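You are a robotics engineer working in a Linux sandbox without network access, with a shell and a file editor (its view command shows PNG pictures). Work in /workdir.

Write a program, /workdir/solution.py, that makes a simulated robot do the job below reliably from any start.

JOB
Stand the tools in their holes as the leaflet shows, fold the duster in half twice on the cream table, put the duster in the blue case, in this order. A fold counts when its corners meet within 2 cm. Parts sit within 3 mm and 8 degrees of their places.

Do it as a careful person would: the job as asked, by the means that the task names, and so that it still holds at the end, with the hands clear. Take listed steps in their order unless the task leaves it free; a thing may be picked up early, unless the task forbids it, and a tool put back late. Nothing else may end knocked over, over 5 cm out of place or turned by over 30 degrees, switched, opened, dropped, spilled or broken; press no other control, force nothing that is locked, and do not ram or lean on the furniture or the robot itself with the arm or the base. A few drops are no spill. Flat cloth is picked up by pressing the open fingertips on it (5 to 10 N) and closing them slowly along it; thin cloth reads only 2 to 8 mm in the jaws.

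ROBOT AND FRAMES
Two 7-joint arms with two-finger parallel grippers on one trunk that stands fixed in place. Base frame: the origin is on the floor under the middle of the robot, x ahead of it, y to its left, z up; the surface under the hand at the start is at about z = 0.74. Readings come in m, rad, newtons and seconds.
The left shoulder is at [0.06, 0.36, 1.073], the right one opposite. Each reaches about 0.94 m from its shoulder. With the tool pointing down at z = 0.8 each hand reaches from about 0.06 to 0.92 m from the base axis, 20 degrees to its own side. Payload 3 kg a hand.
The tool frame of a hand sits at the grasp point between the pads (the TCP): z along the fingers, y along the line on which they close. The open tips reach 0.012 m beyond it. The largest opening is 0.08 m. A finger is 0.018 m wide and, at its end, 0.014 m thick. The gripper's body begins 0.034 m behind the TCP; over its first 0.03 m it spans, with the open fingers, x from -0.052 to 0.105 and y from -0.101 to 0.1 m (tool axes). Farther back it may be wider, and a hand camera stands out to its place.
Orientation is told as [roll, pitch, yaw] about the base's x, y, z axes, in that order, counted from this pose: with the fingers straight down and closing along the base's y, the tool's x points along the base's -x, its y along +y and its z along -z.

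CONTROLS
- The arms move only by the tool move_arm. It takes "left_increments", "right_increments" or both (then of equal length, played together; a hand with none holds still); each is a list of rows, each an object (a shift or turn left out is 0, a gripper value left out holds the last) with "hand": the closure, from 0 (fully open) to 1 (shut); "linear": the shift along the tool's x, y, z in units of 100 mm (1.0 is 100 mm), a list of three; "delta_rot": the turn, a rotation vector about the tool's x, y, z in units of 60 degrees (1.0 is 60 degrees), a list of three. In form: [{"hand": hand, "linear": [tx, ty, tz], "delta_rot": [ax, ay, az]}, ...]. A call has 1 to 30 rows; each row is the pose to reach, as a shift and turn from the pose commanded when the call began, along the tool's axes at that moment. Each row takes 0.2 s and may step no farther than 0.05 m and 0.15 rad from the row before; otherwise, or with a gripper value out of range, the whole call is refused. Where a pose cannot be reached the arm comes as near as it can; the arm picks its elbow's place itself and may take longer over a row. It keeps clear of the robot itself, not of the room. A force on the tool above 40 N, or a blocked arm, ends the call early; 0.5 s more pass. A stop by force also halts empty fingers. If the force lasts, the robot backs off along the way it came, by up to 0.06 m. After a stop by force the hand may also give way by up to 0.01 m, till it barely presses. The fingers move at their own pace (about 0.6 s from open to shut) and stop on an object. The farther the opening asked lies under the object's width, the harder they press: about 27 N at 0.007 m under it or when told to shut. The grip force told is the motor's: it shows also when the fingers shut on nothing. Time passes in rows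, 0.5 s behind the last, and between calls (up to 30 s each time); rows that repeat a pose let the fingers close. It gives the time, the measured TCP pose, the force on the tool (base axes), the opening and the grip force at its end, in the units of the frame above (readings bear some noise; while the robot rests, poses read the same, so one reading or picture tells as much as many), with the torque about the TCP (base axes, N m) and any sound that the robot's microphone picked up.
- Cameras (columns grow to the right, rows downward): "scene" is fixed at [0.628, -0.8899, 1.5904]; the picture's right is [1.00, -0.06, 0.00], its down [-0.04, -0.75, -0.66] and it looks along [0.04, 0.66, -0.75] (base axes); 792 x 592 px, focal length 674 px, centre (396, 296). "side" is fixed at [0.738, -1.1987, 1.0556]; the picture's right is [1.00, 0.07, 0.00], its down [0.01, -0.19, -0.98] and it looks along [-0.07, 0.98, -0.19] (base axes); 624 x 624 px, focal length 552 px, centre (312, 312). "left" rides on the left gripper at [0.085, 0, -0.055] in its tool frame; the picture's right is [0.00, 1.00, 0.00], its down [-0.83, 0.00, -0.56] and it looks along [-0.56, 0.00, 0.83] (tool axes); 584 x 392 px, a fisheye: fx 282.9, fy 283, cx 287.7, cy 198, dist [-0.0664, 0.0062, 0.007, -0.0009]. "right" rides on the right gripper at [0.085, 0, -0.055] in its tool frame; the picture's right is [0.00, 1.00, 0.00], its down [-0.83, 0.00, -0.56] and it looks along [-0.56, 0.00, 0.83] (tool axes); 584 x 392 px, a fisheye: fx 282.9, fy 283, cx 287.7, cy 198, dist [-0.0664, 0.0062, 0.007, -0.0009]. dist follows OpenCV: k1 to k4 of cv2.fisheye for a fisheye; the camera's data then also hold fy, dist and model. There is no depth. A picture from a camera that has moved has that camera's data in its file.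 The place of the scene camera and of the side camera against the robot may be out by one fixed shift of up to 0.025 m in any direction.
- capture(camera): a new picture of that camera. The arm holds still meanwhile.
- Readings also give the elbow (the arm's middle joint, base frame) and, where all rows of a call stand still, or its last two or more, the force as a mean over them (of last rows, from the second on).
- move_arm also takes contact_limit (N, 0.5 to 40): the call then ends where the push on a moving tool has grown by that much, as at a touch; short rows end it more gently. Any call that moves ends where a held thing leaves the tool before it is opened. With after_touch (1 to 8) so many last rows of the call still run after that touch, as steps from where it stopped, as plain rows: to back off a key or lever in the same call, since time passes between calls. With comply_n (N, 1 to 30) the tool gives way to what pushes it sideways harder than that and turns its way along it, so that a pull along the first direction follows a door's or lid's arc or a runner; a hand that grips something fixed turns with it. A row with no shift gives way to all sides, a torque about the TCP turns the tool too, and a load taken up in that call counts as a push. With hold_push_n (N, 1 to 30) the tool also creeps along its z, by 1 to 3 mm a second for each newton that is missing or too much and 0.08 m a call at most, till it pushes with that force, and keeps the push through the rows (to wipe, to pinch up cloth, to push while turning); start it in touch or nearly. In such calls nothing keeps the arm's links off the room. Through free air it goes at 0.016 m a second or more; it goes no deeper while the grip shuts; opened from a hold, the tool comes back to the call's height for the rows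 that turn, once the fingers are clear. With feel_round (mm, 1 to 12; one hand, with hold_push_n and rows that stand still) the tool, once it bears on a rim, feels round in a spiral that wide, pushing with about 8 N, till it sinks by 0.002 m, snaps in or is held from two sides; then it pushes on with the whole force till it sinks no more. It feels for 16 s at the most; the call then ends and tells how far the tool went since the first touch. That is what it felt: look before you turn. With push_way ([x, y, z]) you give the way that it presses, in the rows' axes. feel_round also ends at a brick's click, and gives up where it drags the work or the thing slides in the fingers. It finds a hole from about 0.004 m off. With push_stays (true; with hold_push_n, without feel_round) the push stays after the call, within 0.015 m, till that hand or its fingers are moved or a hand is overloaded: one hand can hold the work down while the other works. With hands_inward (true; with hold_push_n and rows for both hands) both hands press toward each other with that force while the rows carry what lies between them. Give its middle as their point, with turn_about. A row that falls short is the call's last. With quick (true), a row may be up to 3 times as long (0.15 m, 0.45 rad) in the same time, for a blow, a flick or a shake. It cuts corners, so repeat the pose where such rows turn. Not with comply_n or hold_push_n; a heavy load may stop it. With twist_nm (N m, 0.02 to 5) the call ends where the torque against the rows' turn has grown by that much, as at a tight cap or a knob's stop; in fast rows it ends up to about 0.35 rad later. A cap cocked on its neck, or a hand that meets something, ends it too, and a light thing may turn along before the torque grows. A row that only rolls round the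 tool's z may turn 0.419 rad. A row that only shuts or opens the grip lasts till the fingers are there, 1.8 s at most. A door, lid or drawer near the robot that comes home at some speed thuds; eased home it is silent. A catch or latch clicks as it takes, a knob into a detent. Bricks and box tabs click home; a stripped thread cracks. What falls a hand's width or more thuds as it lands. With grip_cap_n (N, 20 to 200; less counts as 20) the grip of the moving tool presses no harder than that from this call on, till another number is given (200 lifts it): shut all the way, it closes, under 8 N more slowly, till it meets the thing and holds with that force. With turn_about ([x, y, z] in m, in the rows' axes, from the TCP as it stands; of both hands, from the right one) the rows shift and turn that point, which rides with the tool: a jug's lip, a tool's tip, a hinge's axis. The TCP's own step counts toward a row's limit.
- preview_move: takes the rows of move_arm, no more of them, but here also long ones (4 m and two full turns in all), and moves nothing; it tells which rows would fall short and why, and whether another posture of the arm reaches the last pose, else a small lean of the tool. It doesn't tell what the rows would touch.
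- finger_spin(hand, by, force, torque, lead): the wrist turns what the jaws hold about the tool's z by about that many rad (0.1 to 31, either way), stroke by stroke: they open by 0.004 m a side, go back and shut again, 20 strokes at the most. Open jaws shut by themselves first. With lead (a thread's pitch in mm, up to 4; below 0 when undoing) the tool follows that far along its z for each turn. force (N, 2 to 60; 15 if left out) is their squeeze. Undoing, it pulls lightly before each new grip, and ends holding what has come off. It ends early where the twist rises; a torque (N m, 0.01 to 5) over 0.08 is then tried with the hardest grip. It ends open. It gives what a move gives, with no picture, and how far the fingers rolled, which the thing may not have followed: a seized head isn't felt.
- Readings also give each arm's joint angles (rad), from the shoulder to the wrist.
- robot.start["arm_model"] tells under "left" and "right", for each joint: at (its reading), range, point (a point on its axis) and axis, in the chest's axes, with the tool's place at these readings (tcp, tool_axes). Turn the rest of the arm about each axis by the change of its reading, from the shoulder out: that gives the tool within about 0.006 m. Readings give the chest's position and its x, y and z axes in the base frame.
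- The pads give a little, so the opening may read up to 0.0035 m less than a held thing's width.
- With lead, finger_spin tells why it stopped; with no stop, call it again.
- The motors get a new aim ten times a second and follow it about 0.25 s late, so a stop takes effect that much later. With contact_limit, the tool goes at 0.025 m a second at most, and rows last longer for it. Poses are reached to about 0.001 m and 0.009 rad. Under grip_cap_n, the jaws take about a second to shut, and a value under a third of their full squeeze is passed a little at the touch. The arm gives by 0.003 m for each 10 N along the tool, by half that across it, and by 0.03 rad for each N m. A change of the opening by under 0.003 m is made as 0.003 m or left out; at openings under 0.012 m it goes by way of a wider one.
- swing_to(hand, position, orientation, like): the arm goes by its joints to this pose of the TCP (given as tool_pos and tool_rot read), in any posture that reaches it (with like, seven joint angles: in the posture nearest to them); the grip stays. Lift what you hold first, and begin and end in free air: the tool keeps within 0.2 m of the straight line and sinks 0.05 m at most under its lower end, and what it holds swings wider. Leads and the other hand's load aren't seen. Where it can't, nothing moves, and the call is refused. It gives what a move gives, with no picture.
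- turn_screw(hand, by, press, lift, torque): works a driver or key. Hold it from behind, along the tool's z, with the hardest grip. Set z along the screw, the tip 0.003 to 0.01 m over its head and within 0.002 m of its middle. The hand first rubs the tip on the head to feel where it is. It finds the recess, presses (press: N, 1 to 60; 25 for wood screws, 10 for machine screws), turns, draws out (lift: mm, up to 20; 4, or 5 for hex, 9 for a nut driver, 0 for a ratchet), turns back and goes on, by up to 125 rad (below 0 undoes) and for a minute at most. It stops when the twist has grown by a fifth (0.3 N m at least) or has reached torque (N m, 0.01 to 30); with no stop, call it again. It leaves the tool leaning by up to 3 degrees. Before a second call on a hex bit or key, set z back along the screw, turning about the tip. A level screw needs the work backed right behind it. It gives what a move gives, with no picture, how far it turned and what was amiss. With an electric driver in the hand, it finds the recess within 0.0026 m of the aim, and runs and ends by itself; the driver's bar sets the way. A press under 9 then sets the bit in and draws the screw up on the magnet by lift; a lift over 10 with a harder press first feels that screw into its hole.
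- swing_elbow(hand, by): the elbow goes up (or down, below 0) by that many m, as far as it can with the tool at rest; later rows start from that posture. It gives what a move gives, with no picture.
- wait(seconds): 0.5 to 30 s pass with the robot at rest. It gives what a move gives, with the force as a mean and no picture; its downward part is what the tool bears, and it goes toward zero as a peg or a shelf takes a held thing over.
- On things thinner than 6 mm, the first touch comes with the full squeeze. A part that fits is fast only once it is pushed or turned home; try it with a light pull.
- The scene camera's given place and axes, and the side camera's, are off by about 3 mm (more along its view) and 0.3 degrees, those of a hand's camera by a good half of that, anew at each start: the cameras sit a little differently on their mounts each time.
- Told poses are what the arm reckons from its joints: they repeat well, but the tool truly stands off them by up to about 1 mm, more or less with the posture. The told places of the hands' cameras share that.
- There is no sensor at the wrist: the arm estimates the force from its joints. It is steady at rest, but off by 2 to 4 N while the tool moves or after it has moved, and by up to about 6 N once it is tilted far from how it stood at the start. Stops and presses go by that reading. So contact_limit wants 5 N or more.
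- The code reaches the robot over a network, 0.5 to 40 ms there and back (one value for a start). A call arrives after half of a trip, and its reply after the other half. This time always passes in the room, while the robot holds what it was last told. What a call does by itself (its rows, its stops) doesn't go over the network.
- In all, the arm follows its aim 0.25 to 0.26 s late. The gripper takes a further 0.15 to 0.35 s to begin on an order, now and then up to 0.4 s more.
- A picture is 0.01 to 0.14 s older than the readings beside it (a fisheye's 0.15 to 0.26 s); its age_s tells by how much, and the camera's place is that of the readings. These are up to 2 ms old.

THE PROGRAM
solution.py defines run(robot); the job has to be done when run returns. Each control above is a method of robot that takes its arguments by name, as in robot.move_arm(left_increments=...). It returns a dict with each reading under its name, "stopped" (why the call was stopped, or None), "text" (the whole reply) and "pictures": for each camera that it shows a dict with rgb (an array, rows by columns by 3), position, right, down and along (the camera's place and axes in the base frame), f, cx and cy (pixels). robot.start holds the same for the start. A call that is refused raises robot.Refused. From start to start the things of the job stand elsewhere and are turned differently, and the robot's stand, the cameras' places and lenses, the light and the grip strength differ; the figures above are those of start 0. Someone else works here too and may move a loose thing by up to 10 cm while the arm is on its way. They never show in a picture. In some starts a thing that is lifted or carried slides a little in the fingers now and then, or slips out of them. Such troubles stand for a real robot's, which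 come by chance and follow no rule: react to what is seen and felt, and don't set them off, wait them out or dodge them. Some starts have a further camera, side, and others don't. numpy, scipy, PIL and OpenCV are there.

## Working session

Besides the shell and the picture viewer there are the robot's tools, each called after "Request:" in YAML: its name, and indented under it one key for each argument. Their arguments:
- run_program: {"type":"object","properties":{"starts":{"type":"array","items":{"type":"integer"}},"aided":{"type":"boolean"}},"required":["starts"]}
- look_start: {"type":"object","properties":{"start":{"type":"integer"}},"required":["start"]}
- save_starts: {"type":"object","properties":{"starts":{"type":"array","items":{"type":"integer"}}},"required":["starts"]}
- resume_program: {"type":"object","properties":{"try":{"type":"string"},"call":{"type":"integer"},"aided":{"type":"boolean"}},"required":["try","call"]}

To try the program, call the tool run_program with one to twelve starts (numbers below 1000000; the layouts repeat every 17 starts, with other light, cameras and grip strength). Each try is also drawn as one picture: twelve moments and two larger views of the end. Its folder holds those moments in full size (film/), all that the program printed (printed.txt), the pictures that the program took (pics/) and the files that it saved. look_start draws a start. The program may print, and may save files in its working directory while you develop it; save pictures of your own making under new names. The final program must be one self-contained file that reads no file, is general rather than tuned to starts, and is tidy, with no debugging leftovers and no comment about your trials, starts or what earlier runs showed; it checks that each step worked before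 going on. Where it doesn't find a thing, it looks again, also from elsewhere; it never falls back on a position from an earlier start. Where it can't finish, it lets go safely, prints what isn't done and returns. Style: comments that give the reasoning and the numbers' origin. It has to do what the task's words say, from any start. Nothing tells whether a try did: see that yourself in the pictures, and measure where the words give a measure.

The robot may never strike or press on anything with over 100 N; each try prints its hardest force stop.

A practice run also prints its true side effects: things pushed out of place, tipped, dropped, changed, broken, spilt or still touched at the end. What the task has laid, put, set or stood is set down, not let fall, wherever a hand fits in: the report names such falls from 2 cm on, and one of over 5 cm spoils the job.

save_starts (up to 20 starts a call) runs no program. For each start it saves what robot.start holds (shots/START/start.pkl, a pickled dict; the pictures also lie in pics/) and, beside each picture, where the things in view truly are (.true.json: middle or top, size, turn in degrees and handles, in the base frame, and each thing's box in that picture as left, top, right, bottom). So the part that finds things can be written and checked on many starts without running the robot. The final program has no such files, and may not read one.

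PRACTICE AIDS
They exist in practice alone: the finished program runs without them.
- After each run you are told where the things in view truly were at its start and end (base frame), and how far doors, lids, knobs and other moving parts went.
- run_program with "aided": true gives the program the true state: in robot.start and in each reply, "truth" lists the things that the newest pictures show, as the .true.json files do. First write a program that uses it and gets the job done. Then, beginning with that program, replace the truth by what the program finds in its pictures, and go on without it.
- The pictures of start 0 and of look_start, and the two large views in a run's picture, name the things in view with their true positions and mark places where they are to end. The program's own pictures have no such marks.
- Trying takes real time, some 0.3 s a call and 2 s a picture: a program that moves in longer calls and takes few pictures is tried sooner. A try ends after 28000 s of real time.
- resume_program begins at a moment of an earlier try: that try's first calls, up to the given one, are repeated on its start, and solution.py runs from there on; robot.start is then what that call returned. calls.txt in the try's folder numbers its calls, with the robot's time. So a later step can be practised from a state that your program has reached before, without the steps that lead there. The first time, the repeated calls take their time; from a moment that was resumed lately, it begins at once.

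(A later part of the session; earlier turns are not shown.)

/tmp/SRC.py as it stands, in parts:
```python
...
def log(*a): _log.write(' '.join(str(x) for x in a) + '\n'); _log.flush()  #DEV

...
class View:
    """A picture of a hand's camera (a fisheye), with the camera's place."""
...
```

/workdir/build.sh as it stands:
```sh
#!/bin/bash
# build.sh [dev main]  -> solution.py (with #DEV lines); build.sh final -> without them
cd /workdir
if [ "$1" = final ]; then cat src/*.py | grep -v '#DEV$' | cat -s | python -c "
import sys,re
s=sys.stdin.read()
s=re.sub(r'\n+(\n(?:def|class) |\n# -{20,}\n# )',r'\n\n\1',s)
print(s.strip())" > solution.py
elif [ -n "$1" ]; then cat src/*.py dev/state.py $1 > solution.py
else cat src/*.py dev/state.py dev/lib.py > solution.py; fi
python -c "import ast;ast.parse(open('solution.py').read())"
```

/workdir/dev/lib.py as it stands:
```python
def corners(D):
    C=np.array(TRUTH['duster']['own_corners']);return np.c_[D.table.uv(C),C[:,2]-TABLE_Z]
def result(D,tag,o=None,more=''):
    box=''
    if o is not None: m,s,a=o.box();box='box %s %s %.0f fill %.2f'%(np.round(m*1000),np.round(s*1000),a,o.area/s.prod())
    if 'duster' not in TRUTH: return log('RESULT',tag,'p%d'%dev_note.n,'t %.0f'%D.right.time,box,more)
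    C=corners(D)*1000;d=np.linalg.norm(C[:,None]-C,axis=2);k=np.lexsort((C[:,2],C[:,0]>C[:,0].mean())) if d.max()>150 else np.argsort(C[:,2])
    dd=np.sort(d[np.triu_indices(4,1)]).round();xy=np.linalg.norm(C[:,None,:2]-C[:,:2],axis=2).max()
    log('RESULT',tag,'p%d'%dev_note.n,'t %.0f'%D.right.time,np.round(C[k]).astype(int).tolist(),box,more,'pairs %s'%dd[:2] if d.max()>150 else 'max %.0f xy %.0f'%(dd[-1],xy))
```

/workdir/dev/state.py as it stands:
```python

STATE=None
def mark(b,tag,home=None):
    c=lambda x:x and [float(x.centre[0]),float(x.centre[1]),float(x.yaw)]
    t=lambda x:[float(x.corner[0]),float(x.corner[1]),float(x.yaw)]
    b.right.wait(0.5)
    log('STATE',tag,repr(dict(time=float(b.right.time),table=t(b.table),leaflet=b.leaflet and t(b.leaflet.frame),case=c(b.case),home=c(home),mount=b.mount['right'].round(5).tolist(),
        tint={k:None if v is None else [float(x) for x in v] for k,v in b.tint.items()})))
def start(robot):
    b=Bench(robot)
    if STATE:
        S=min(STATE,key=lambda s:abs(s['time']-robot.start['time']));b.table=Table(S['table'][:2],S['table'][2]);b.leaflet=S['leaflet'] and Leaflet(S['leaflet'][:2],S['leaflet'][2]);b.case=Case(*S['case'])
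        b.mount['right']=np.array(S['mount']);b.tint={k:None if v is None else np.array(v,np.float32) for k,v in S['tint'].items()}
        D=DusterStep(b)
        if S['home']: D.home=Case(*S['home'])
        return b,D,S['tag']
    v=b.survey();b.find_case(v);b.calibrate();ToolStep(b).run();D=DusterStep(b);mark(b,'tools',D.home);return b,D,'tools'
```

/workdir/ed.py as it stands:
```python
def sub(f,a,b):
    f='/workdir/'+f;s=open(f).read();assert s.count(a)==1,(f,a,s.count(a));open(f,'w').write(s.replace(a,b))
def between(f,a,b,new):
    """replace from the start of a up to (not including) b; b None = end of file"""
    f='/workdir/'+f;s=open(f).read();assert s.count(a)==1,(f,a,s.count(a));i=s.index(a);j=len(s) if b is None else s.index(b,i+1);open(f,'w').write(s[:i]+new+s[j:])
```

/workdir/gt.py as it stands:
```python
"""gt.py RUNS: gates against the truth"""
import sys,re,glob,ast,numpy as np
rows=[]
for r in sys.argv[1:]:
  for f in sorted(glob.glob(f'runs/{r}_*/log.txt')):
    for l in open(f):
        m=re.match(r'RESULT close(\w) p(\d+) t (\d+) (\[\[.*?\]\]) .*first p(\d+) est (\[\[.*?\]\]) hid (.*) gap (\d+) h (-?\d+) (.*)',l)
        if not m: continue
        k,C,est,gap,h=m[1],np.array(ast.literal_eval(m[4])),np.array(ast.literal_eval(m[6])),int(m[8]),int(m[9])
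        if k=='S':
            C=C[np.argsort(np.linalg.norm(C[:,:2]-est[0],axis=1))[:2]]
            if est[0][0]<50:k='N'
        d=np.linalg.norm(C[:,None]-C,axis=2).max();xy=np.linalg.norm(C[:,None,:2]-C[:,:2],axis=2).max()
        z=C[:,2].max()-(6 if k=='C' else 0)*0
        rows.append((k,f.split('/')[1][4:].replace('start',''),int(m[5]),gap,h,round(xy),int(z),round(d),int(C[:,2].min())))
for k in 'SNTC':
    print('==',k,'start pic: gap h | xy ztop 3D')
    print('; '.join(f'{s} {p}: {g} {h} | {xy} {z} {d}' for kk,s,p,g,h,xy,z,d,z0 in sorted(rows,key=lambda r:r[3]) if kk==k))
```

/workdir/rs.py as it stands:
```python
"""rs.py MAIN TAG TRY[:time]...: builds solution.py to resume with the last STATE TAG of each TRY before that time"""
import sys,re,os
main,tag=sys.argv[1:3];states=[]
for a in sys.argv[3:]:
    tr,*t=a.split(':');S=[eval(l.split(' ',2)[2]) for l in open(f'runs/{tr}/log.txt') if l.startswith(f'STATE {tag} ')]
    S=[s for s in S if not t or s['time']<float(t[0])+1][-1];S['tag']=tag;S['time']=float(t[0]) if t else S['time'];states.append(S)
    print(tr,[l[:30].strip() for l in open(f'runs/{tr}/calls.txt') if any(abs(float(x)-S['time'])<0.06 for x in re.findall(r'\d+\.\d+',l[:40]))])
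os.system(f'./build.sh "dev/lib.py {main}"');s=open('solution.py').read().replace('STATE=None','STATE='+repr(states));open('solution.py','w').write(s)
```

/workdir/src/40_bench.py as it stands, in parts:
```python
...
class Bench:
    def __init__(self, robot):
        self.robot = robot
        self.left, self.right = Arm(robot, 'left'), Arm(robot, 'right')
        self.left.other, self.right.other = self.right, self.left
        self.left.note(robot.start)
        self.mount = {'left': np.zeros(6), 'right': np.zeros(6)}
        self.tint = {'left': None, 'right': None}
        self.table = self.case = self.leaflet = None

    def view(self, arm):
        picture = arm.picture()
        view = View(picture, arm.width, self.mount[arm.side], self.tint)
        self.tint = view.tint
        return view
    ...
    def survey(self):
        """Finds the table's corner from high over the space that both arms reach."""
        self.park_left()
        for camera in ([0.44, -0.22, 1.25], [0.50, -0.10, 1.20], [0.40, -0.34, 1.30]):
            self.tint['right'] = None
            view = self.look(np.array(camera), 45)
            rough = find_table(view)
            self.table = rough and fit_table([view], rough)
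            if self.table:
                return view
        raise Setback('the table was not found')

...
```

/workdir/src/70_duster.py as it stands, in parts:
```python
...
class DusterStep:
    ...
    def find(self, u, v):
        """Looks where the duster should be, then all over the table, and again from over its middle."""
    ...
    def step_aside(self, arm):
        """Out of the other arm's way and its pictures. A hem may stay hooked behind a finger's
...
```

```bash
cd /workdir; cat src/50_tools.py
```

```text
# ----------------------------------------------------------------------------
# Step 1: the tools
# ----------------------------------------------------------------------------

CARRY_Z = 0.85      # a carried tool's foot: over the tallest of the others even if it slides by 2 cm
HOVER_Z = 0.865     # the empty hand's TCP: the fingertips are 25 mm over the tallest tool


def tip_depth(lean):
    """How far the fingertips' lowest edge lies under the TCP; a finger is 0.018 m wide."""
    return TIP * np.cos(np.radians(lean)) + 0.009 * abs(np.sin(np.radians(lean)))


def hand_clearance(p, R, opening, standing):
    """The least gap between the hand at (p, R) and standing tools, given as (tool, foot).
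    The fingers spread outwards towards the palm."""
    if not standing:
        return 1.0
    radius = np.concatenate([tool.r[::-6] for tool, _ in standing])
    x, y, z = ((np.vstack([foot + tool.z[::-6, None] * UP for tool, foot in standing]) - p) @ R).T
    rim = radius * abs(R[2, 0])     # by so much a leaning palm comes nearer to a top's edge
    outer = opening / 2 + 0.015 + 0.7 * np.clip(-z, 0, None)
    return min(np.max([low - x - radius, x - high - radius, abs(y) - half - radius, z - front - rim], axis=0).min()
               for low, high, half, front in (*HAND_PARTS, (-0.011, 0.011, outer, TIP)))


class Hold:
    """How a tool sits in the hand when it hangs upright: the TCP's height over
    its foot, the hand's lean, and how far the TCP stands ahead of its axis."""

    def __init__(self, rise, lean, ahead=0.0):
        self.rise, self.lean, self.ahead = rise, lean, ahead

    def hand(self, foot, yaw):
        """The hand's pose that brings the tool's foot to that place."""
        return foot + self.rise * UP + self.ahead * heading(yaw), pose(yaw, self.lean)


def meets_palm(tool, rise, lean):
    """Whether the tool's top would, held so. The palm begins 0.034 m behind the TCP."""
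    return (tool.height - rise) * np.cos(np.radians(lean)) + tool.r[-1] * abs(np.sin(np.radians(lean))) > 0.0315


class ToolStep:
    def __init__(self, bench):
        self.bench, self.arm = bench, bench.right
        self.waiting = {}       # {tool: place} of the tools that are not yet in their holes
        self.ruled_out = []     # (tool, place) where that tool turned out not to be
        self.touched = set()    # tools that may no longer stand
        self.missed = []        # poses at which the hand did not get a fallen tool
        self.taken = None       # the hand's pose where it took the tool that it holds
        self.done = []

    def seat(self, tool):
        return self.bench.case.seat(tool)

    def others(self, tool):
        return [(t, self.seat(t)) for t in self.done] + [item for item in self.waiting.items() if item[0] is not tool]

    # -- finding a tool

    def overview(self, du, dv):
        """Views from three sides of the tools' part of the table, shifted by (du, dv)."""
        table = self.bench.table
        return [self.bench.look(table.point(u + du, v + dv, z), table.yaw + yaw, lean) for u, v, z, yaw, lean in
                ((-0.02, 0.31, 1.02, 0, -10), (0.14, 0.22, 1.05, 90, -15), (0.30, 0.29, 1.04, 180, -10))]

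    def search(self, shift=0.0):
        """Finds the standing tools that are still to be moved; returns the views."""
        bench, table = self.bench, self.bench.table
        views = self.overview(shift, shift)
        bench.table = fit_table(views, table) or table
        bench.leaflet = find_leaflet(views, table) or bench.leaflet
        places = table.grid((0.003, 0.42), (0.003, WALL_V), 0.003).reshape(-1, 3)
        for tool in self.done:
            places = places[np.linalg.norm((places - self.seat(tool))[:, :2], axis=1) > 0.025]
        self.waiting = find_tools(views, [t for t in TOOLS if t not in self.done], places, self.ruled_out)
        return views

    def hints(self, tool):
        """Places at which to look closely, the likeliest first."""
        table, last = self.bench.table, self.waiting.get(tool, np.zeros(3))
        if tool in self.waiting:
            yield last
        for shift in (0.0, 0.02):
            views, middle = self.search(shift), table.point(0.2, 0.3)
            if tool in self.waiting:
                yield self.waiting[tool]
            if shift:       # it may have rolled along the table
                views, middle = self.overview(0.3, -0.12), table.point(0.5, 0.2)
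            mistaken = [place for t, place in self.ruled_out if t is tool and span(place, last) > 0.04]
            sureness, foot, axis = find_fallen(views, tool, middle, 0.3, mistaken)
            if sureness > 0.6:
                self.touched.add(tool)
                yield foot + tool.height / 2 * axis

    def close_views(self, tool, near):
        """Two views at a right angle from over that place, which shows between the fingers; none if the
        hand has no room there. The second is taken with the hand turned as it is likely to grip."""
        bench, arm, p = self.bench, self.arm, at(near, HOVER_Z)
        poses = {a: arm.leant(p, pose(a)) for a in range(0, 360, 10) if arm.yaw_free(a, p)}
        clear = [a for a, R in poses.items() if bench.room(p, R) > 0.008 and angle_between(R, pose(a)) < 35]
        if not clear:
            return []

        def nearest(wanted, period):
            return min(clear, key=lambda a: abs(wrap(a - wanted, 0, period)) + 0.02 * abs(arm.wrist_turn(a, p) - 45))

        grip = self.plan_grip(tool, at(near, TABLE_Z))
        views, last_yaw = [], nearest(grip[1] if grip else arm.bearing(p), 360)
        for yaw in (nearest(last_yaw + 90, 180), last_yaw):
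            bench.travel(arm, p, poses[yaw], MAX_OPENING, over=HOVER_Z)
            views.append(bench.view(arm))
        return views

    def readings(self, tool, views, near):
        """The (foot, axis towards the top) at which close views may show the tool. One that would
        run through a tool in its hole is that tool, mistaken: two of them have red tops."""
        found = []
        for on_block in (False, True) if tool in self.touched else (False,):    # one that fell may stand on its top
            foot = pin_down(views, tool, near, on_block)
            alike = [likeness([view], tool, foot[None], UP, 0.002, 0.002)[0] for view in views]
            log('pin', tool.name, foot, np.round(alike, 2), TRUTH.get(tool.name, {}).get('centre'))  #DEV
            found += [(foot, UP)] if np.mean(alike) > 0.6 and min(alike) > 0.3 and (foot[2] == BLOCK_Z) == on_block else []
        if tool in self.touched:
            sureness, foot, axis = find_fallen(views, tool, near, 0.08)
            found += [(foot, axis)] if sureness > 0.92 and not (found and axis[2] > 0.9) else []
        return [(foot, axis) for foot, axis in found
                if all(span(foot + z * axis, self.seat(t)) > t.r.max() for t in self.done for z in tool.z[::8])]

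    def locate(self, tool):
        """The tool's foot, its axis towards the top, and the close views that show it so."""
        for hint in self.hints(tool):
            near = hint
            for _ in range(2):
                views = self.close_views(tool, near)
                found = views and self.readings(tool, views, near)
                if not found:
                    break
                foot, axis = max(found, key=lambda f: fallen_fit(views, tool, f[0][None], f[1][None], 0.003)[1][0])
                seen_at, near = near, foot + tool.height / 2 * axis
                if span(near, seen_at) < 0.025:     # farther off, a finger may have hidden part of it
                    return foot, axis, views
            self.ruled_out.append((tool, hint))
        raise Setback(f'the {tool.name} was not found')

    # -- planning the grip

    def best_yaw(self, tool, foot, hold, bonus=lambda yaw: 0):
        """The yaw that leaves the hand the most room with the tool's foot at that place, as
        (worth, yaw). 5 mm are room enough; beyond that an easy wrist counts for more."""
        bench, arm, others, best = self.bench, self.arm, self.others(tool), (-1.0, None)
        for yaw in range(0, 360, 10):
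            p, R = hold.hand(foot, yaw)
            if arm.yaw_free(yaw, p) and arm.reaches(p, R) and arm.reaches(p + 0.05 * UP, R):
                worth = min(hand_clearance(p, R, tool.opening, others), 0.005,
                            bench.room(p, R) - 0.003, bench.room(at(p, CARRY_Z + 0.045), R) - 0.003)
                worth += bonus(yaw) - 3e-6 * abs(arm.wrist_turn(yaw, p) - 30)
                best = max(best, (worth, yaw), key=lambda b: b[0])
        return best

    def plan_release(self, tool, hold):
        """(worth, yaw, the foot's height) at the hole. The tool goes home, or as far as the fingertips
        allow; where the hand is cramped it is let go 10 mm deep and sinks the other 10 itself."""
        seat = self.seat(tool)

        def hole_in_sight(yaw):
            """The camera, behind the hand, should not have a seated tool before the hole."""
            return -0.0015 * any(unit(seat - self.seat(t)) @ heading(yaw) > 0.75 for t in self.done)

        plans = []
        for foot_z, cost in ((HOLE_FLOOR_Z, 0.0), (RIM_Z - 0.010, 0.001)):
            z = max(foot_z, RIM_Z + tip_depth(hold.lean) + 0.001 - hold.rise)
            worth, yaw = self.best_yaw(tool, at(seat, z), hold, hole_in_sight)
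            plans.append((worth - cost, yaw, z))
            if worth > 0.004:
                break
        return max(plans, key=lambda plan: plan[0])

    def plan_grip(self, tool, foot):
        """How to take a standing tool so that the hand clears its neighbours both there and at
        its hole: (hold, yaw), or None. The hand leans only about the line on which it closes,
        which leaves the tool upright. A deep grip is best: it outlasts a slide."""
        best = (-0.5, None)
        for lean, rise in itertools.product((0, 10, -10, 20, -20, 30, -30, -40), tool.grips):
            hold, cost = Hold(rise, lean), 0.25 * (rise - tool.grips[0]) + 3e-5 * abs(lean)
            if meets_palm(tool, rise, lean) or 0.022 - cost < best[0]:      # no grip is worth more than 0.022
                continue
            pick, yaw = self.best_yaw(tool, foot, hold)
            place = self.plan_release(tool, hold)[0]
            worth = pick + place + 4 * min(pick, place, 0.003) - cost
            if worth > best[0]:
                best = worth, (hold, yaw)
                dev = rise, lean, yaw, pick, place  #DEV
        best[1] and log('grip', tool.name, '%.3f %d %d room %.4f %.4f' % dev)  #DEV
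        return best[1]

    # -- taking a tool

    def grip(self, tool, low, high):
        """Shuts the hand and checks that what it holds is between so and so wide."""
        arm = self.arm
        self.touched.add(tool)
        if not arm.attempt(to(opening=0.0), to()):      # a stop by force also halts the fingers
            arm.attempt(to(arm.p + 0.001 * UP, opening=0.0), to(), to())
        log('grasp', arm.width, arm.p, arm.force)  #DEV
        if not low < arm.width < high:
            raise Setback(f'the {tool.name} is not between the pads')
        self.taken = arm.p, arm.R
        self.waiting.pop(tool, None)

    def lift(self, tool, z):
        arm = self.arm
        up = at(arm.p, z)
        arm.attempt(to(arm.p + 0.02 * UP, rows=3), to(arm.p + 0.05 * UP), to(up, arm.leant(up, arm.R)), step=0.03)
        self.check_held(tool)

    def check_held(self, tool):
        if self.arm.width < 0.003:      # the thinnest part of any tool reads 0.006
            raise Setback(f'the {tool.name} has slipped out')

    def pick_standing(self, tool, foot):
        bench, arm = self.bench, self.arm
        self.waiting[tool], plan = foot, self.plan_grip(tool, foot)
        if plan is None:
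            raise Setback(f'the {tool.name} is out of reach')
        hold, yaw = plan
        p, R = hold.hand(foot, yaw)
        bench.travel(arm, at(p, HOVER_Z + 0.01), arm.leant(at(p, HOVER_Z + 0.01), R), tool.opening, over=HOVER_Z)
        arm.go(to(at(p, foot[2] + tool.height + 0.022), R, rows=3))
        # A fingertip may come down on the block or the case; the grip is then that much higher.
        slow = at(p, max(p[2], RIM_Z + tip_depth(hold.lean) + 0.004))
        if not arm.attempt(to(slow, R, rows=8), to(p, R, rows=1 + int((slow[2] - p[2]) / 0.003)), contact_limit=6):
            log('touch', arm.p - p, arm.force)  #DEV
            if arm.p[2] - foot[2] > tool.grips[-1]:
                self.touched.add(tool)
                raise Setback(f'the hand met something over the {tool.name}')
            p = at(p, arm.p[2] + 0.002)
        arm.attempt(to(p, R))
        hold.rise = arm.p[2] - foot[2]
        self.ruled_out.append((tool, foot))     # either it is taken now or it never stood here
        self.grip(tool, tool.width_at(hold.rise) - 0.004, tool.width_at(hold.rise) + 0.003)
        self.ruled_out.pop()
        self.lift(tool, CARRY_Z + hold.rise)
        return hold

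    def ground(self, points, views=()):
        """The height of the case, the block or the table under the points; 0 beside the table.
        The block stands in the table's back half and is told by its colour."""
        case, (u, v) = self.bench.case, self.bench.table.uv(points).T
        xy = Table(case.centre, case.yaw).uv(points)
        beyond = (abs(xy) - CASE_HALF).max(-1)
        wood = np.max([0 * u] + [view.read(view.colour('block'), points * [1, 1, 0] + BLOCK_Z * UP) for view in views], axis=0)
        return np.select([(beyond < -0.007) & (xy[:, 1] < STRIP_FROM - 0.002), beyond < 0.002,
                          (wood > 0.7) & (u > 0.02) & (v > 0.25), np.minimum(u, v) > -0.003],
                         [FLOOR_Z, RIM_Z, BLOCK_Z, TABLE_Z], 0.0)

    def plan_fallen(self, tool, foot, axis, views):
        """How to take a tool that lies or leans: (TCP, yaw, lean, opening, hold). The hold is None unless
        the hand can then bring it upright. At its hole the hand may lean from -40 to 25 degrees, so for
        a lying tool it has to start from 50, which leaves the camera room only before the table's edge."""
        bench, arm, best = self.bench, self.arm, (-0.02, None)
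        tilt = np.degrees(np.arccos(axis[2]))
        well_known = tilt < 40 or foot[2] == TABLE_Z + tool.r[0]
        for skew, lean, rise in itertools.product((0, 180, 20, 200, -20, 160, 90, -90), (0, 10, -10, -20, -35, 25, 50),
                                                  (*tool.grips[:2], tool.height / 2, tool.height / 3)):
            endwise = abs(skew) == 90       # the way to get one that lies along a wall
            if endwise and (tool.height > 0.074 or rise != tool.height / 2 or abs(axis[2]) > 0.2):
                continue
            opening = min(tool.height + 0.014, MAX_OPENING) if endwise else tool.opening + 0.004 + 0.006 * (skew % 180 > 0)
            yaw, aim = azimuth(axis) + skew, foot + rise * axis
            R = pose(yaw, lean)
            # Nor may a wall of the case come between the fingers.
            tips, gap = (aim + np.array(list(itertools.product((-0.009, 0.009), ys, [TIP]))) @ R.T for ys in (
                np.outer((-1, 1), opening / 2 + np.array([0, 0.007, 0.014])).ravel(), np.linspace(-0.5, 0.5, 12) * opening))
            p = aim + UP * (max(0, *(self.ground(tips, views) - tips[:, 2]), *(self.ground(gap) - gap[:, 2])) + 0.0005)
            if not (arm.yaw_free(yaw, p) and arm.reaches(p, R) and arm.reaches(p + 0.05 * UP, R)):
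                continue
            hull, cover = p + HULL @ R.T, aim[2] - (p[2] - tip_depth(lean))     # the pads reach so far under its axis
            room = min(hand_clearance(p, R, opening, self.others(tool)), bench.room(p, R) - 0.003,
                       (hull[:, 2] - self.ground(hull, views)).min() - 0.003,
                       0.03 - max(-(np.array([foot, foot + tool.height * axis]) - p) @ R[:, 2]))
            upright = lean + tilt * (1 if skew == 0 else -1)
            direct = skew in (0, 180) and well_known and -42 < upright < 25 and rise in tool.grips and room > 0
            again = sum(span(p, q) < 0.008 and angle_between(R, S) < 15 for q, S in self.missed)
            # With its foot ahead of the hand (a skew near 180) the wrist can lay it down the right way.
            worth = (min(cover, 0.004) + 2 * min(room, 0.004) + 0.01 * direct - 0.015 * again - 0.003 * endwise
                     - 0.001 * (skew % 90 > 0) - 0.0007 * (skew < 150) - 3e-5 * abs(lean) - 0.03 * abs(rise - tool.height / 2))
            if worth > best[0] and room > -0.003 and cover > 0.001:
                hang = pose(yaw, upright) @ R.T @ (p - foot)
                best = worth, (p, yaw, lean, opening, Hold(hang[2], upright, hang @ heading(yaw)) if direct else None)
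                dev = skew, lean, rise, cover, room, direct  #DEV
        if best[1] is None:
            raise Setback(f'the hand cannot get at the fallen {tool.name}')
        log('fallen grip', tool.name, 'skew %d lean %d rise %.3f cover %.4f room %.4f %s' % dev)  #DEV
        return best[1]

    def free_edge(self):
        """The place along the table's front edge with the most bare table round it."""
        bench, table = self.bench, self.bench.table
        view = bench.look(table.point(0.45, 0.0, 1.1), table.yaw + 90)

        def worth(u):
            lane = table.grid((u - 0.04, u + 0.04), (0.004, 0.09), 0.004)
            to_case = (abs(Table(bench.case.centre, bench.case.yaw).uv(table.point(u, 0.03))) - CASE_HALF).max()
            return view.read(view.colour('table'), lane).mean() + 5 * min(to_case, 0.11) - 0.3 * abs(u - 0.45)

        return max(np.arange(0.30, 0.63, 0.02), key=worth)

    def pick_fallen(self, tool, foot, axis, views):
        """Returns the hold; or None after it has only laid the tool at the table's front
        edge, pointing away from it, where a second grip can bring it upright."""
        bench, arm, table = self.bench, self.arm, self.bench.table
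        middle = self.waiting[tool] = foot + tool.height / 2 * axis
        # Flat on the table, its shape tells its height and slope better than the pictures do.
        if abs(axis[2]) < 0.25 and middle[2] < TABLE_Z + tool.r.max() + 0.004 and self.ground(middle[None]) == TABLE_Z:
            axis = unit(unit(level(axis)) + tool.slope * UP)
            foot = at(middle - tool.height / 2 * axis, TABLE_Z + tool.r[0])
        p, yaw, lean, opening, hold = self.plan_fallen(tool, foot, axis, views)
        R, edge = pose(yaw, lean), None if hold else self.free_edge()
        self.missed.append((p, R))
        bench.travel(arm, at(p, HOVER_Z + 0.01), arm.leant(at(p, HOVER_Z + 0.01), R), opening, over=HOVER_Z + 0.01)
        arm.go(to(at(p, RIM_Z + 0.045), R, rows=3))
        if not arm.attempt(to(p, R, rows=14), contact_limit=6):
            log('touch', arm.p - p, arm.force)  #DEV
            arm.attempt(to(arm.p + 0.001 * UP))
        if hold and arm.p[2] > p[2] + 0.003:
            raise Setback(f'the hand met something over the {tool.name}')
        skew = 90 * round(wrap(azimuth(axis) - yaw) / 90)      # the jaws set it square with the hand
        self.grip(tool, *((0.7 * tool.height, tool.height + 0.002) if skew % 180 else (0.005, 2 * tool.r.max() + 0.002)))
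        self.lift(tool, CARRY_Z + (hold.rise if hold else 0.05))
        self.missed.pop()
        if not hold:        # it is laid down about level
            lean -= np.degrees(np.arcsin(axis[2]) - tool.slope) * np.cos(np.radians(skew))
            self.lay_down(tool, table.point(edge, 0.008 + tool.height - (p - foot) @ axis), skew, np.clip(lean, -20, 15))
        return hold

    def lay_down(self, tool, place, skew, lean):
        """Lays the held tool with its top towards the table's front edge; it points skew from the
        hand's yaw. If the wrist cannot turn that far, the next grip does the rest."""
        bench, arm, place = self.bench, self.arm, place + (tip_depth(lean) + 0.0005) * UP
        wanted = bench.table.yaw - 90 - skew
        yaw = min((a for a in wanted + np.arange(0, 360, 5) if arm.yaw_free(a, place)), key=lambda a: abs(wrap(a - wanted)))
        R = arm.leant(place, pose(yaw, lean))
        log('lay', bench.table.uv(place), skew, '%.0f %.0f' % (wrap(yaw - wanted), lean))  #DEV
        bench.travel(arm, at(place, TABLE_Z + 0.065), R)
        self.check_held(tool)
        arm.attempt(to(place, R, rows=14), contact_limit=5)
        arm.attempt(to(opening=arm.width + 0.004, rows=6))      # between the fingers it comes to rest
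        arm.wait(1)
        self.waiting[tool] = at(place, TABLE_Z)
        self.let_go(tool)

    # -- standing it in its hole

    def sight_hole(self, tool, hold, yaw):
        """Hovers over the tool's hole and measures it afresh: the case may have been moved.
        The farther the hand leans back, the farther ahead it has to be for the camera to see past it."""
        bench, arm = self.bench, self.arm
        hole = bench.case.holes()[tool.hole]
        for ahead in 0.001 * max(-hold.lean - 10, 0) + np.array([0, 0.03]):
            over, R = hold.hand(at(hole, CARRY_Z), yaw)
            if bench.room(over + ahead * heading(yaw), R) > 0.003:
                over = over + ahead * heading(yaw)
            bench.travel(arm, over, arm.leant(over, R), over=over[2])
            self.check_held(tool)
            holes = find_holes(bench.view(arm), bench.case, [t.hole for t in TOOLS if t not in self.done])
            log('holes', {k: np.round((h - bench.case.holes()[k])[:2] * 1000, 1) for k, h in holes.items()})  #DEV
            T = TRUTH.get(tool.name); T and log('inhand', tool.name.split()[-1], np.round((arm.p - hold.rise * UP - hold.ahead * heading(yaw) + tool.height / 2 * UP - T['centre']) * 1000, 1), T['tilt'], arm.width)  #DEV
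            if tool.hole in holes:
                bench.case.centre += level(holes[tool.hole] - hole)
                return holes[tool.hole]
        return None

    def insert(self, tool, hold, yaw, hole, lowest):
        """Lowers the held tool into the hole, its foot to the lowest height. True if it was felt to go in."""
        arm = self.arm

        def foot_at(z, rows=1):
            return to(*hold.hand(at(hole, z), yaw), rows=rows)

        arm.go(to(at(foot_at(0)[0], arm.p[2])), foot_at(RIM_Z + 0.035, 2))     # a tool that has slid hangs lower
        arm.attempt(foot_at(RIM_Z + 0.008, 6), foot_at(RIM_Z - 0.004, 5), foot_at(lowest, 5), contact_limit=5)
        stop = arm.p[2] - hold.rise
        log('down', 'foot %.4f' % stop, arm.force, arm.width, (arm.p - hole)[:2])  #DEV
        if stop < RIM_Z - 0.007 or arm.width < 0.003:
            return arm.width > 0.003
        arm.attempt(to(rows=10), hold_push_n=6, feel_round=5 if hold.ahead else 3, push_way=(arm.R.T @ -UP).tolist())
        log('feel', 'foot %.4f' % (arm.p[2] - hold.rise), arm.force, arm.width, (arm.p - hole)[:2], arm.stopped)  #DEV
        return arm.p[2] - hold.rise < stop - 0.007

    def let_go(self, tool):
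        arm, self.taken = self.arm, None
        arm.attempt(to(opening=min(max(tool.opening, arm.width + 0.006), MAX_OPENING)), to(), to())
        up = at(arm.p, max(HOVER_Z + 0.01, arm.p[2] + 0.05))
        arm.attempt(to(arm.p + 0.045 * UP, rows=3), to(up, arm.leant(up, arm.R)), to(opening=MAX_OPENING))

    def missing(self, tools):
        """Those of the tools that do not show in their holes, in slanting views from either side of the strip."""
        bench, arm = self.bench, self.arm
        if not bench.measure_case(bench.case):
            bench.find_case()
        over = at(bench.case.holes().mean(0), TRAVEL_Z)
        for yaw in sorted((bench.case.yaw + 90, bench.case.yaw - 90), key=lambda a: abs(arm.wrist_turn(a, over) - 45)):
            if tools and arm.yaw_free(yaw, over):
                bench.travel(arm, over, arm.leant(over, pose(yaw)), MAX_OPENING)
                view = bench.view(arm)
                tools = [tool for tool in tools if not shows_seated(view, tool, bench.case)]
                log('not seated', [t.name for t in tools])  #DEV
        return tools

    # -- the step as a whole

    def move(self, tool):
        for _ in range(4):
            if tool in self.touched:
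                self.arm.rise()
                self.arm.unwind()
            foot, axis, views = self.locate(tool)
            hold = self.pick_standing(tool, foot) if axis is UP else self.pick_fallen(tool, foot, axis, views)
            if hold:
                break
        else:
            raise Setback(f'the {tool.name} could not be brought upright')
        dev_hook(self, tool, hold)  #DEV
        for _ in range(3):
            room, yaw, lowest = self.plan_release(tool, hold)
            log('release', tool.name, '%.4f' % room, yaw)  #DEV
            if room < -0.006:       # the hand's measures hold about that much reserve
                raise Setback(f'the hand has no room at the hole for the {tool.name}')
            if hold.ahead:      # bringing a fallen tool upright winds the arm up
                p, R = hold.hand(at(self.seat(tool), CARRY_Z + 0.06), yaw)
                self.bench.travel(self.arm, p, self.arm.leant(p, R), over=p[2])
                self.arm.unwind()
            hole = self.sight_hole(tool, hold, yaw)
            if hole is not None:
                break
            log('CASE LOST')  #DEV
            self.bench.find_case()
        else:
            raise Setback(f'the hole for the {tool.name} does not show')
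        felt = self.insert(tool, hold, yaw, hole, lowest)
        self.let_go(tool)
        # A tool that has slid in the fingers stops early although it is home; a picture tells.
        if not felt and self.missing([tool]):
            self.waiting[tool] = hole
            raise Setback(f'the {tool.name} did not go into its hole')
        self.done.append(tool)

    def put_back(self, tool):
        """After a setback a tool that is still held goes back to where it was taken.
        One that has slipped out lies near the hand, which stops when that happens."""
        arm = self.arm
        if self.taken:
            p, R = self.taken
            if arm.width > 0.003:
                try:
                    self.bench.travel(arm, p + 0.05 * UP, R, over=CARRY_Z + 0.06)
                    arm.attempt(to(p, R, rows=14), contact_limit=5)
                except Setback:
                    arm.attempt(to(at(arm.p, p[2]), rows=30), contact_limit=5)
            self.waiting[tool] = at(arm.p, TABLE_Z)
        self.let_go(tool)

    def run(self):
        """A tool that gives trouble waits until the others have had their turn."""
        self.search()
        for _ in range(3):
            for tool, _ in itertools.product(TOOLS, range(3)):
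                try:
                    if tool not in self.done:
                        self.move(tool)
                except Setback as setback:
                    log('SETBACK %.0f' % self.arm.time, setback)  #DEV
                    self.put_back(tool)
            missing = self.missing(TOOLS)
            log('FINAL', [t.name for t in missing])  #DEV
            if not missing:
                return
            self.waiting.update({tool: self.seat(tool) for tool in missing if tool in self.done})
            self.done = [tool for tool in TOOLS if tool not in missing]
        raise Setback('not in their holes: ' + ', '.join(tool.name for tool in missing))


def dev_hook(step, tool, hold): pass  #DEV
```

```bash
cd /workdir; cat > /tmp/a.py <<'E'
from ed import *
sub('src/40_bench.py',"""        self.mount = {'left': np.zeros(6), 'right': np.zeros(6)}
        self.tint = {'left': None, 'right': None}
        self.table = self.case = self.leaflet = None

    def view(self, arm):
        picture = arm.picture()
        view = View(picture, arm.width, self.mount[arm.side], self.tint)
""","""        self.mount = {'left': np.zeros(6), 'right': np.zeros(6)}
        self.tint = self.table = self.case = self.leaflet = None

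    def view(self, arm):
        \"\"\"All measuring is done with the right hand's camera. The left one only
        has to tell yellow from grey, for which the same colour cast will do.\"\"\"
        view = View(arm.picture(), arm.width, self.mount[arm.side], self.tint)
""")
sub('src/40_bench.py',"self.tint['right'] = None","self.tint = None")
sub('dev/state.py',"tint={k:None if v is None else [float(x) for x in v] for k,v in b.tint.items()})))","tint={'right':[float(x) for x in b.tint]})))")
sub('dev/state.py',"b.tint={k:None if v is None else np.array(v,np.float32) for k,v in S['tint'].items()}","b.tint=np.array(S['tint']['right'],np.float32)")
E
python - < /tmp/a.py; cat > dev/m24.py <<'E'
def run(robot):
    b,D,tag=start(robot)
    try: D.step_aside(b.left)
    except Setback as s: log('SETBACK',s)
    D.find(0.17,0.19); D.step_aside(b.right)
E
python rs.py dev/m24.py room 077_start169:445.2
```

```text
077_start169 ['241 445.2 s move_arm']
```

Request:
resume_program:
  try: "077_start169"
  call: 241
  aided: true

```text
start 169: the program ran to its end; ended at 478 s after 19 calls; force stops 0; side effects: none; picture: runs/079_start169/film.png
truly, at the start (base frame, m): blue case middle [0.452, -0.213, 0.753], turned -136.0 degrees; oiler middle [0.617, -0.06, 0.778], turned 157.0 degrees; drill chuck middle [0.554, -0.005, 0.766], turned -126.0 degrees; brass arbor middle [0.557, 0.134, 0.767], turned 111.0 degrees; chip brush middle [0.47, -0.021, 0.787], turned -46.0 degrees; marking crayon middle [0.562, -0.117, 0.781], turned -46.0 degrees; tommy bar middle [0.518, -0.071, 0.778], turned -46.0 degrees; duster middle [0.647, -0.306, 0.756], its own corners [[0.671, -0.192, 0.741], [0.708, -0.275, 0.741], [0.66, -0.394, 0.741], [0.539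, -0.304, 0.741]], 34% lying open; cream table top [0.887, -0.435, 0.74], turned -45.0 degrees; blue case inside top [0.436, -0.197, 0.744], turned -136.0 degrees; tool block middle [0.527, -0.08, 0.749], turned -46.0 degrees
truly, at the end (base frame, m): blue case middle [0.619, -0.418, 0.753], turned -44.0 degrees; oiler middle [0.631, -0.3, 0.784], turned -141.0 degrees; drill chuck middle [0.657, -0.325, 0.772], turned -175.0 degrees; brass arbor middle [0.68, -0.347, 0.773], turned 173.0 degrees; chip brush middle [0.703, -0.369, 0.787], turned 13.0 degrees; marking crayon middle [0.721, -0.388, 0.781], turned 25.0 degrees; tommy bar middle [0.74, -0.405, 0.778], turned 23.0 degrees; duster middle [0.473, -0.056, 0.759], its own corners [[0.362, -0.108, 0.741], [0.467, 0.012, 0.755], [0.467, 0.035, 0.744], [0.525, -0.194, 0.741]], 38% lying open; blue case inside top [0.603, -0.435, 0.744], turned -44.0 degrees; blue work t-shirt middle [0.898, -0.534, 0.784], its own corners (two of the hem, then the upper outer ends) [[0.838, -0.605, 0.743], [0.893, -0.514, 0.742], [0.928, -0.678, 0.752], [0.808, -0.54, 0.741]], the middle of its top edge [0.997, -0.479, 0.745], 12% lying open
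```

```bash
cd /workdir; cat runs/079_start169/log.txt | cut -c1-250; cat runs/079_start169/calls.txt | tail -14
```

```text
[446 p1] CAUGHT left [[73, 152, 1], [97, 331, 47], [120, 293, 11], [272, 187, 1]] w 0.0798 0.0800 elb 1.33 1.35
[466] swing left [0.3665 0.2153 1.1003] [ 0.438 -0.688  0.003  2.63   0.     1.199 -0.86 ] None
[471 p3] look area 0.40 [[54, 187, 1], [44, 346, 15], [28, 362, 4], [230, 241, 1]] w 0.0798 0.0800 elb 1.37 1.39
[473 p4] look area 0.39 [[54, 187, 1], [44, 346, 15], [28, 362, 4], [230, 241, 1]] w 0.0798 0.0800 elb 1.37 1.37
247 457.3 s move_arm
248 458.3 s wait
249 458.3 s capture
250 460.9 s move_arm
251 465.8 s swing_to
252 469.6 s move_arm
253 470.7 s wait
254 470.7 s capture
255 471.9 s move_arm
256 473.0 s wait
257 473.0 s capture
258 474.1 s wait
259 474.1 s capture
260 477.9 s move_arm
```

```bash
cd /workdir; ./build.sh final; wc solution.py; grep -n -E "dev|\bV\b|log\(|pickle|mark\(|result\(|TRUTH|\.time\b" solution.py; sed -n 1,12p solution.py; cat src/25_table.py src/60_case.py
```

```text
  2164  14708 115077 solution.py
293:        self.ln = np.log(smooth)
303:        self.features = ratio[..., 0], ratio[..., 1], np.log(brightness / white)
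381:        self.U, self.V = heading(yaw), heading(yaw + 90)
385:        return self.corner + u * self.U + v * self.V + z * UP
388:        return (np.asarray(p, float)[..., :2] - self.corner[:2]) @ np.array([self.U[:2], self.V[:2]]).T
568:    shade = cv2.GaussianBlur(np.log(view.rgb.mean(-1) + 6), (0, 0), 0.6)
1595:        self.shade = view.read(np.log(view.rgb.sum(-1) + 12), places)
import itertools

import cv2
import numpy as np
from scipy import ndimage, optimize
from scipy.spatial.transform import Rotation


# ----------------------------------------------------------------------------
# Geometry. Lengths are in m, angles in degrees, points in the base frame.
# ----------------------------------------------------------------------------



# ----------------------------------------------------------------------------
# The table
# ----------------------------------------------------------------------------

class Table:
    """A frame at the table's corner nearest the robot, where both arms reach:
    u runs along the front edge (on the right arm's side), v along the near end."""

    def __init__(self, corner, yaw):
        self.corner, self.yaw = level(corner), yaw
        self.U, self.V = heading(yaw), heading(yaw + 90)

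    def point(self, u, v, z=TABLE_Z):
        u, v = np.asarray(u, float)[..., None], np.asarray(v, float)[..., None]
        return self.corner + u * self.U + v * self.V + z * UP

    def uv(self, p):
        return (np.asarray(p, float)[..., :2] - self.corner[:2]) @ np.array([self.U[:2], self.V[:2]]).T

    def grid(self, u_range, v_range, step, z=TABLE_Z):
        return self.point(*np.meshgrid(np.arange(*u_range, step), np.arange(*v_range, step), indexing='ij'), z)


def largest_patch(mask):
    labels, count = ndimage.label(mask)
    return labels == 1 + np.argmax(np.bincount(labels.ravel())[1:]) if count else np.zeros_like(mask, bool)


def find_table(view):
    """The two edges that meet nearest the robot, roughly; None if they do not show."""
    places = Table([0, 0], 0).grid((0, 1.2), (-0.9, 0.6), 0.005)
    # The floor has much the same hue, but at most 0.7 of the brightness.
    top = (view.read(view.colour('table'), places) > 0.8) & (view.read(view.features[2], places) > -0.3)
    top = ndimage.binary_opening(top)
    if top.sum() < 3000:
        return None
    bins, best = np.arange(-1.5, 1.5, 0.004), (0.0, None)
    for yaw in np.arange(-89.0, 0.0):
        # With the true yaw, the count of the top's points jumps at each of the edges.
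        counts = [np.histogram(c, bins)[0].astype(float) for c in Table([0, 0], yaw).uv(places[top]).T]
        rises = [ndimage.gaussian_filter1d(c, 1.5, order=1) * (np.cumsum(c) < 0.08 * c.sum()) for c in counts]
        score = rises[0].max() * rises[1].max()
        if score > best[0]:
            best = score, Table(Table([0, 0], yaw).point(*(bins[r.argmax()] + 0.002 for r in rises)), yaw)
    return best[1]


def fit_table(views, table):
    """The same edges to a millimetre, where the top's colour ends; None if they do not show."""
    across, along = np.arange(-0.02, 0.02, 0.0005), np.arange(0.03, 0.5, 0.005)
    edges = [], []
    for view in views:
        shade = view.features[2] + 3 * np.minimum(view.features[0], 0)  # the floor is darker and greener
        for k, edge in enumerate(edges):
            places = table.point(*np.meshgrid(across, along)[::1 - 2 * k])
            rise = ndimage.gaussian_filter1d(view.read(shade, places), 2, axis=1, order=1)
            peak = rise.argmax(1)
            inner = places[np.arange(len(peak)), np.minimum(peak + 10, len(across) - 1)]
            good = (view.read(view.colour('table'), inner) > 0.5) & (view.read(view.clear, places).min(1) > 0.9)
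            edge.extend(places[np.arange(len(peak)), peak][good & (rise.max(1) > 0.015)])
    if min(len(edge) for edge in edges) < 12:
        return None

    def misfit(x):
        return np.concatenate([Table(x, x[2]).uv(edge)[:, k] for k, edge in enumerate(edges)]) * 1000

    x = optimize.least_squares(misfit, [*table.corner[:2], table.yaw], loss='cauchy', x_scale=[0.001, 0.001, 0.3]).x
    return Table(x, x[2]) if np.median(abs(misfit(x))) < 2 else None


class Leaflet:
    """A board 0.42 m wide that slants back by 27 degrees to a height of 0.265 m.
    x runs along its foot from the end near the robot, y back from that foot."""
    SLANT = np.radians(27)

    def __init__(self, corner, yaw):
        self.frame = Table(corner, yaw)

    def distance(self, points):
        x, y = np.moveaxis(self.frame.uv(points), -1, 0)
        z = points[..., 2] - TABLE_Z
        return np.max([-x, x - 0.42, z * np.sin(self.SLANT) - y * np.cos(self.SLANT), z - 0.265], axis=0)


def find_leaflet(views, table):
    """By its white margin along the foot and up the near end; None if it does not show."""
    along, up = np.arange(0.02, 0.3, 0.03), np.arange(0.02, 0.2, 0.02)
    corners = table.grid((0.1, 0.5), (0.25, 0.55), 0.004, 0.0).reshape(-1, 1, 3)
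    best = (0.6, None)
    for yaw in table.yaw + np.arange(-16, 17, 2):
        frame, score = Table([0, 0], yaw), 0
        for inward in (0.005, -0.005):
            x, height = np.r_[along, inward + 0 * up], np.r_[inward + 0 * along, up]
            points = corners + frame.point(x, height * np.tan(Leaflet.SLANT)) + height[:, None] * UP
            pixels = [view.pixel(points) for view in views]
            paper = sum(view.sample(view.colour('paper'), px) for view, px in zip(views, pixels))
            seen = sum(view.sample(view.clear, px) for view, px in zip(views, pixels))
            score = score + np.sign(inward) * (paper / np.maximum(seen, 1)).mean(1)
        if score.max() > best[0]:
            best = score.max(), Leaflet(corners[score.argmax(), 0], yaw)
    log('leaflet', best[0], best[1] and (table.uv(best[1].frame.corner), best[1].frame.yaw))  #DEV
    return best[1]


# ----------------------------------------------------------------------------
# Sliding the case. It stands on the only part of the table that both arms reach,
# so it is slid aside for the folding and afterwards back to where it stood.
# ----------------------------------------------------------------------------

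WALL_GRIP_Z = RIM_Z - 0.001     # 13 mm of the wall lie between the pads
WALL_OPENING = 0.02
# Places on the walls' middle line, far enough from the strip for the palm to miss the
# tools, and the yaw against the case's at which the fingers close across the wall.
WALL_GRIPS = ([(x, -0.1175, 0) for x in (0.0, -0.06, 0.06)]
              + [(x, y, 90) for x in (-0.0935, 0.0935) for y in (-0.03, -0.085)])


def case_route(case, goal, turning_place, long_way=False):
    """Places of the case on its way, 15 mm or 5 degrees apart. It turns only where there is room."""
    spin = wrap(goal.yaw - case.yaw)
    spin -= 360 * np.sign(spin) * long_way
    stops = [np.r_[case.centre[:2], case.yaw], np.r_[goal.centre[:2], case.yaw + spin]]
    if abs(spin) > 20:
        stops[1:1] = np.r_[turning_place[:2], case.yaw], np.r_[turning_place[:2], case.yaw + spin]
    route = [case]
    for a, b in zip(stops, stops[1:]):
        count = 1 + int(max(span(a, b) / 0.015, abs(b[2] - a[2]) / 5))
        route += [Case(*x) for x in np.linspace(a, b, count + 1)[1:]]
    return route


def plan_slide(bench, goal):
    """The hand's poses for the wall grip that takes the case farthest towards the goal.
    The wall at -x is the last choice: the duster's open edges come to lie along it."""
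    arm, case, best = bench.right, bench.case, (-9.0, None)
    ways = (False, True) if abs(wrap(goal.yaw - case.yaw)) > 150 else (False,)
    for route in (case_route(case, goal, bench.table.point(0.41, 0.15), way) for way in ways):
        for (x, y, across), flip, lean in itertools.product(WALL_GRIPS, (0, 180), (0, 15, -15, 30, -30)):
            poses = [(c.point(x, y, WALL_GRIP_Z), pose(c.yaw + across + flip, lean)) for c in route]
            if hand_clearance(*poses[0], WALL_OPENING, case.standing()) < 0.008:
                continue
            wrist = np.unwrap([arm.wrist_turn(split(R)[1], p) for p, R in poses], period=360)
            fine = [arm.reaches(p, R) and -100 <= w <= 190 and bench.room(p, R) > 0.01
                    for (p, R), w in zip(poses, wrist)]
            count = (fine + [False]).index(False)
            worth = count / len(poses) - 0.002 * abs(lean) - 0.1 * np.hypot(x, y) - 0.05 * (x < -0.09)
            if count > 1 and worth > best[0]:
                best = worth, poses[:count]
                dev = x, y, flip, lean, count, len(poses)  #DEV
    if best[1] is None:
        raise Setback('no wall of the case can be reached')
    log('slide plan', dev)  #DEV
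    return best[1]


def slide_case(bench, goal):
    """Slides the case by one of its walls until a picture shows it at the goal."""
    arm = bench.right
    for tries in range(6):
        # The case twists in the fingers by some degrees, so the last few are not worth many tries.
        if span(bench.case.centre, goal.centre) < 0.01 + 0.004 * tries and abs(wrap(bench.case.yaw - goal.yaw)) < 5 + 4 * tries:
            return
        poses = plan_slide(bench, goal)
        p, R = poses[0]
        bench.travel(arm, at(p, RIM_Z + 0.025), R, WALL_OPENING)
        if arm.attempt(to(p, R, rows=8), contact_limit=6):
            arm.attempt(to(opening=0.0), to())
            log('wall', arm.width, arm.force)  #DEV
            if 0.002 < arm.width < 0.009:       # the wall is 4 to 5 mm thick
                wall = arm.width
                arm.attempt(*(to(p, R) for p, R in poses[1:]), to())
                # The case lags in a turn and pries the fingers (0.018 m wide) apart, which tells by how much.
                lag = np.degrees(np.arcsin(np.clip((arm.width - wall) / 0.018, 0, 0.4)))
                turned = wrap(split(poses[-1][1])[1] - split(poses[max(-len(poses), -12)][1])[1])
                if lag > 4 and abs(turned) > 4:
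                    arm.attempt(to(R=turn(UP, np.sign(turned) * lag) @ arm.R, rows=4), to())
                log('lag', lag, turned)  #DEV
                log('slid', arm.width, arm.force, arm.p - poses[-1][0])  #DEV
        # The case has moved with the hand as far as that got.
        reached = min(poses, key=lambda q: span(q[0], arm.p) + 0.002 * angle_between(q[1], arm.R))
        spin = split(reached[1])[1] - split(poses[0][1])[1]
        centre = reached[0] + turn(UP, spin) @ (bench.case.centre - poses[0][0])
        arm.attempt(to(opening=WALL_OPENING), to(), to(arm.p + 0.03 * UP, rows=2))
        if not bench.measure_case(Case(*centre[:2], bench.case.yaw + spin)):
            bench.find_case()
        log('case at', bench.table.uv(bench.case.centre), wrap(bench.case.yaw - bench.table.yaw), 'expected', bench.table.uv(centre), '%.0f s' % arm.time)  #DEV
    raise Setback('the case could not be slid to its place')Traceback (most recent call last):
  File "<string>", line 1, in <module>
    import ast;ast.parse(open('solution.py').read())
               ~~~~~~~~~^^^^^^^^^^^^^^^^^^^^^^^^^^^^
    return compile(source, filename, mode, flags,
                   _feature_version=feature_version, optimize=optimize)
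  File "<unknown>", line 1822
    self.let_go(arm)
    ^^^^
IndentationError: expected an indented block after 'except' statement on line 1821
```

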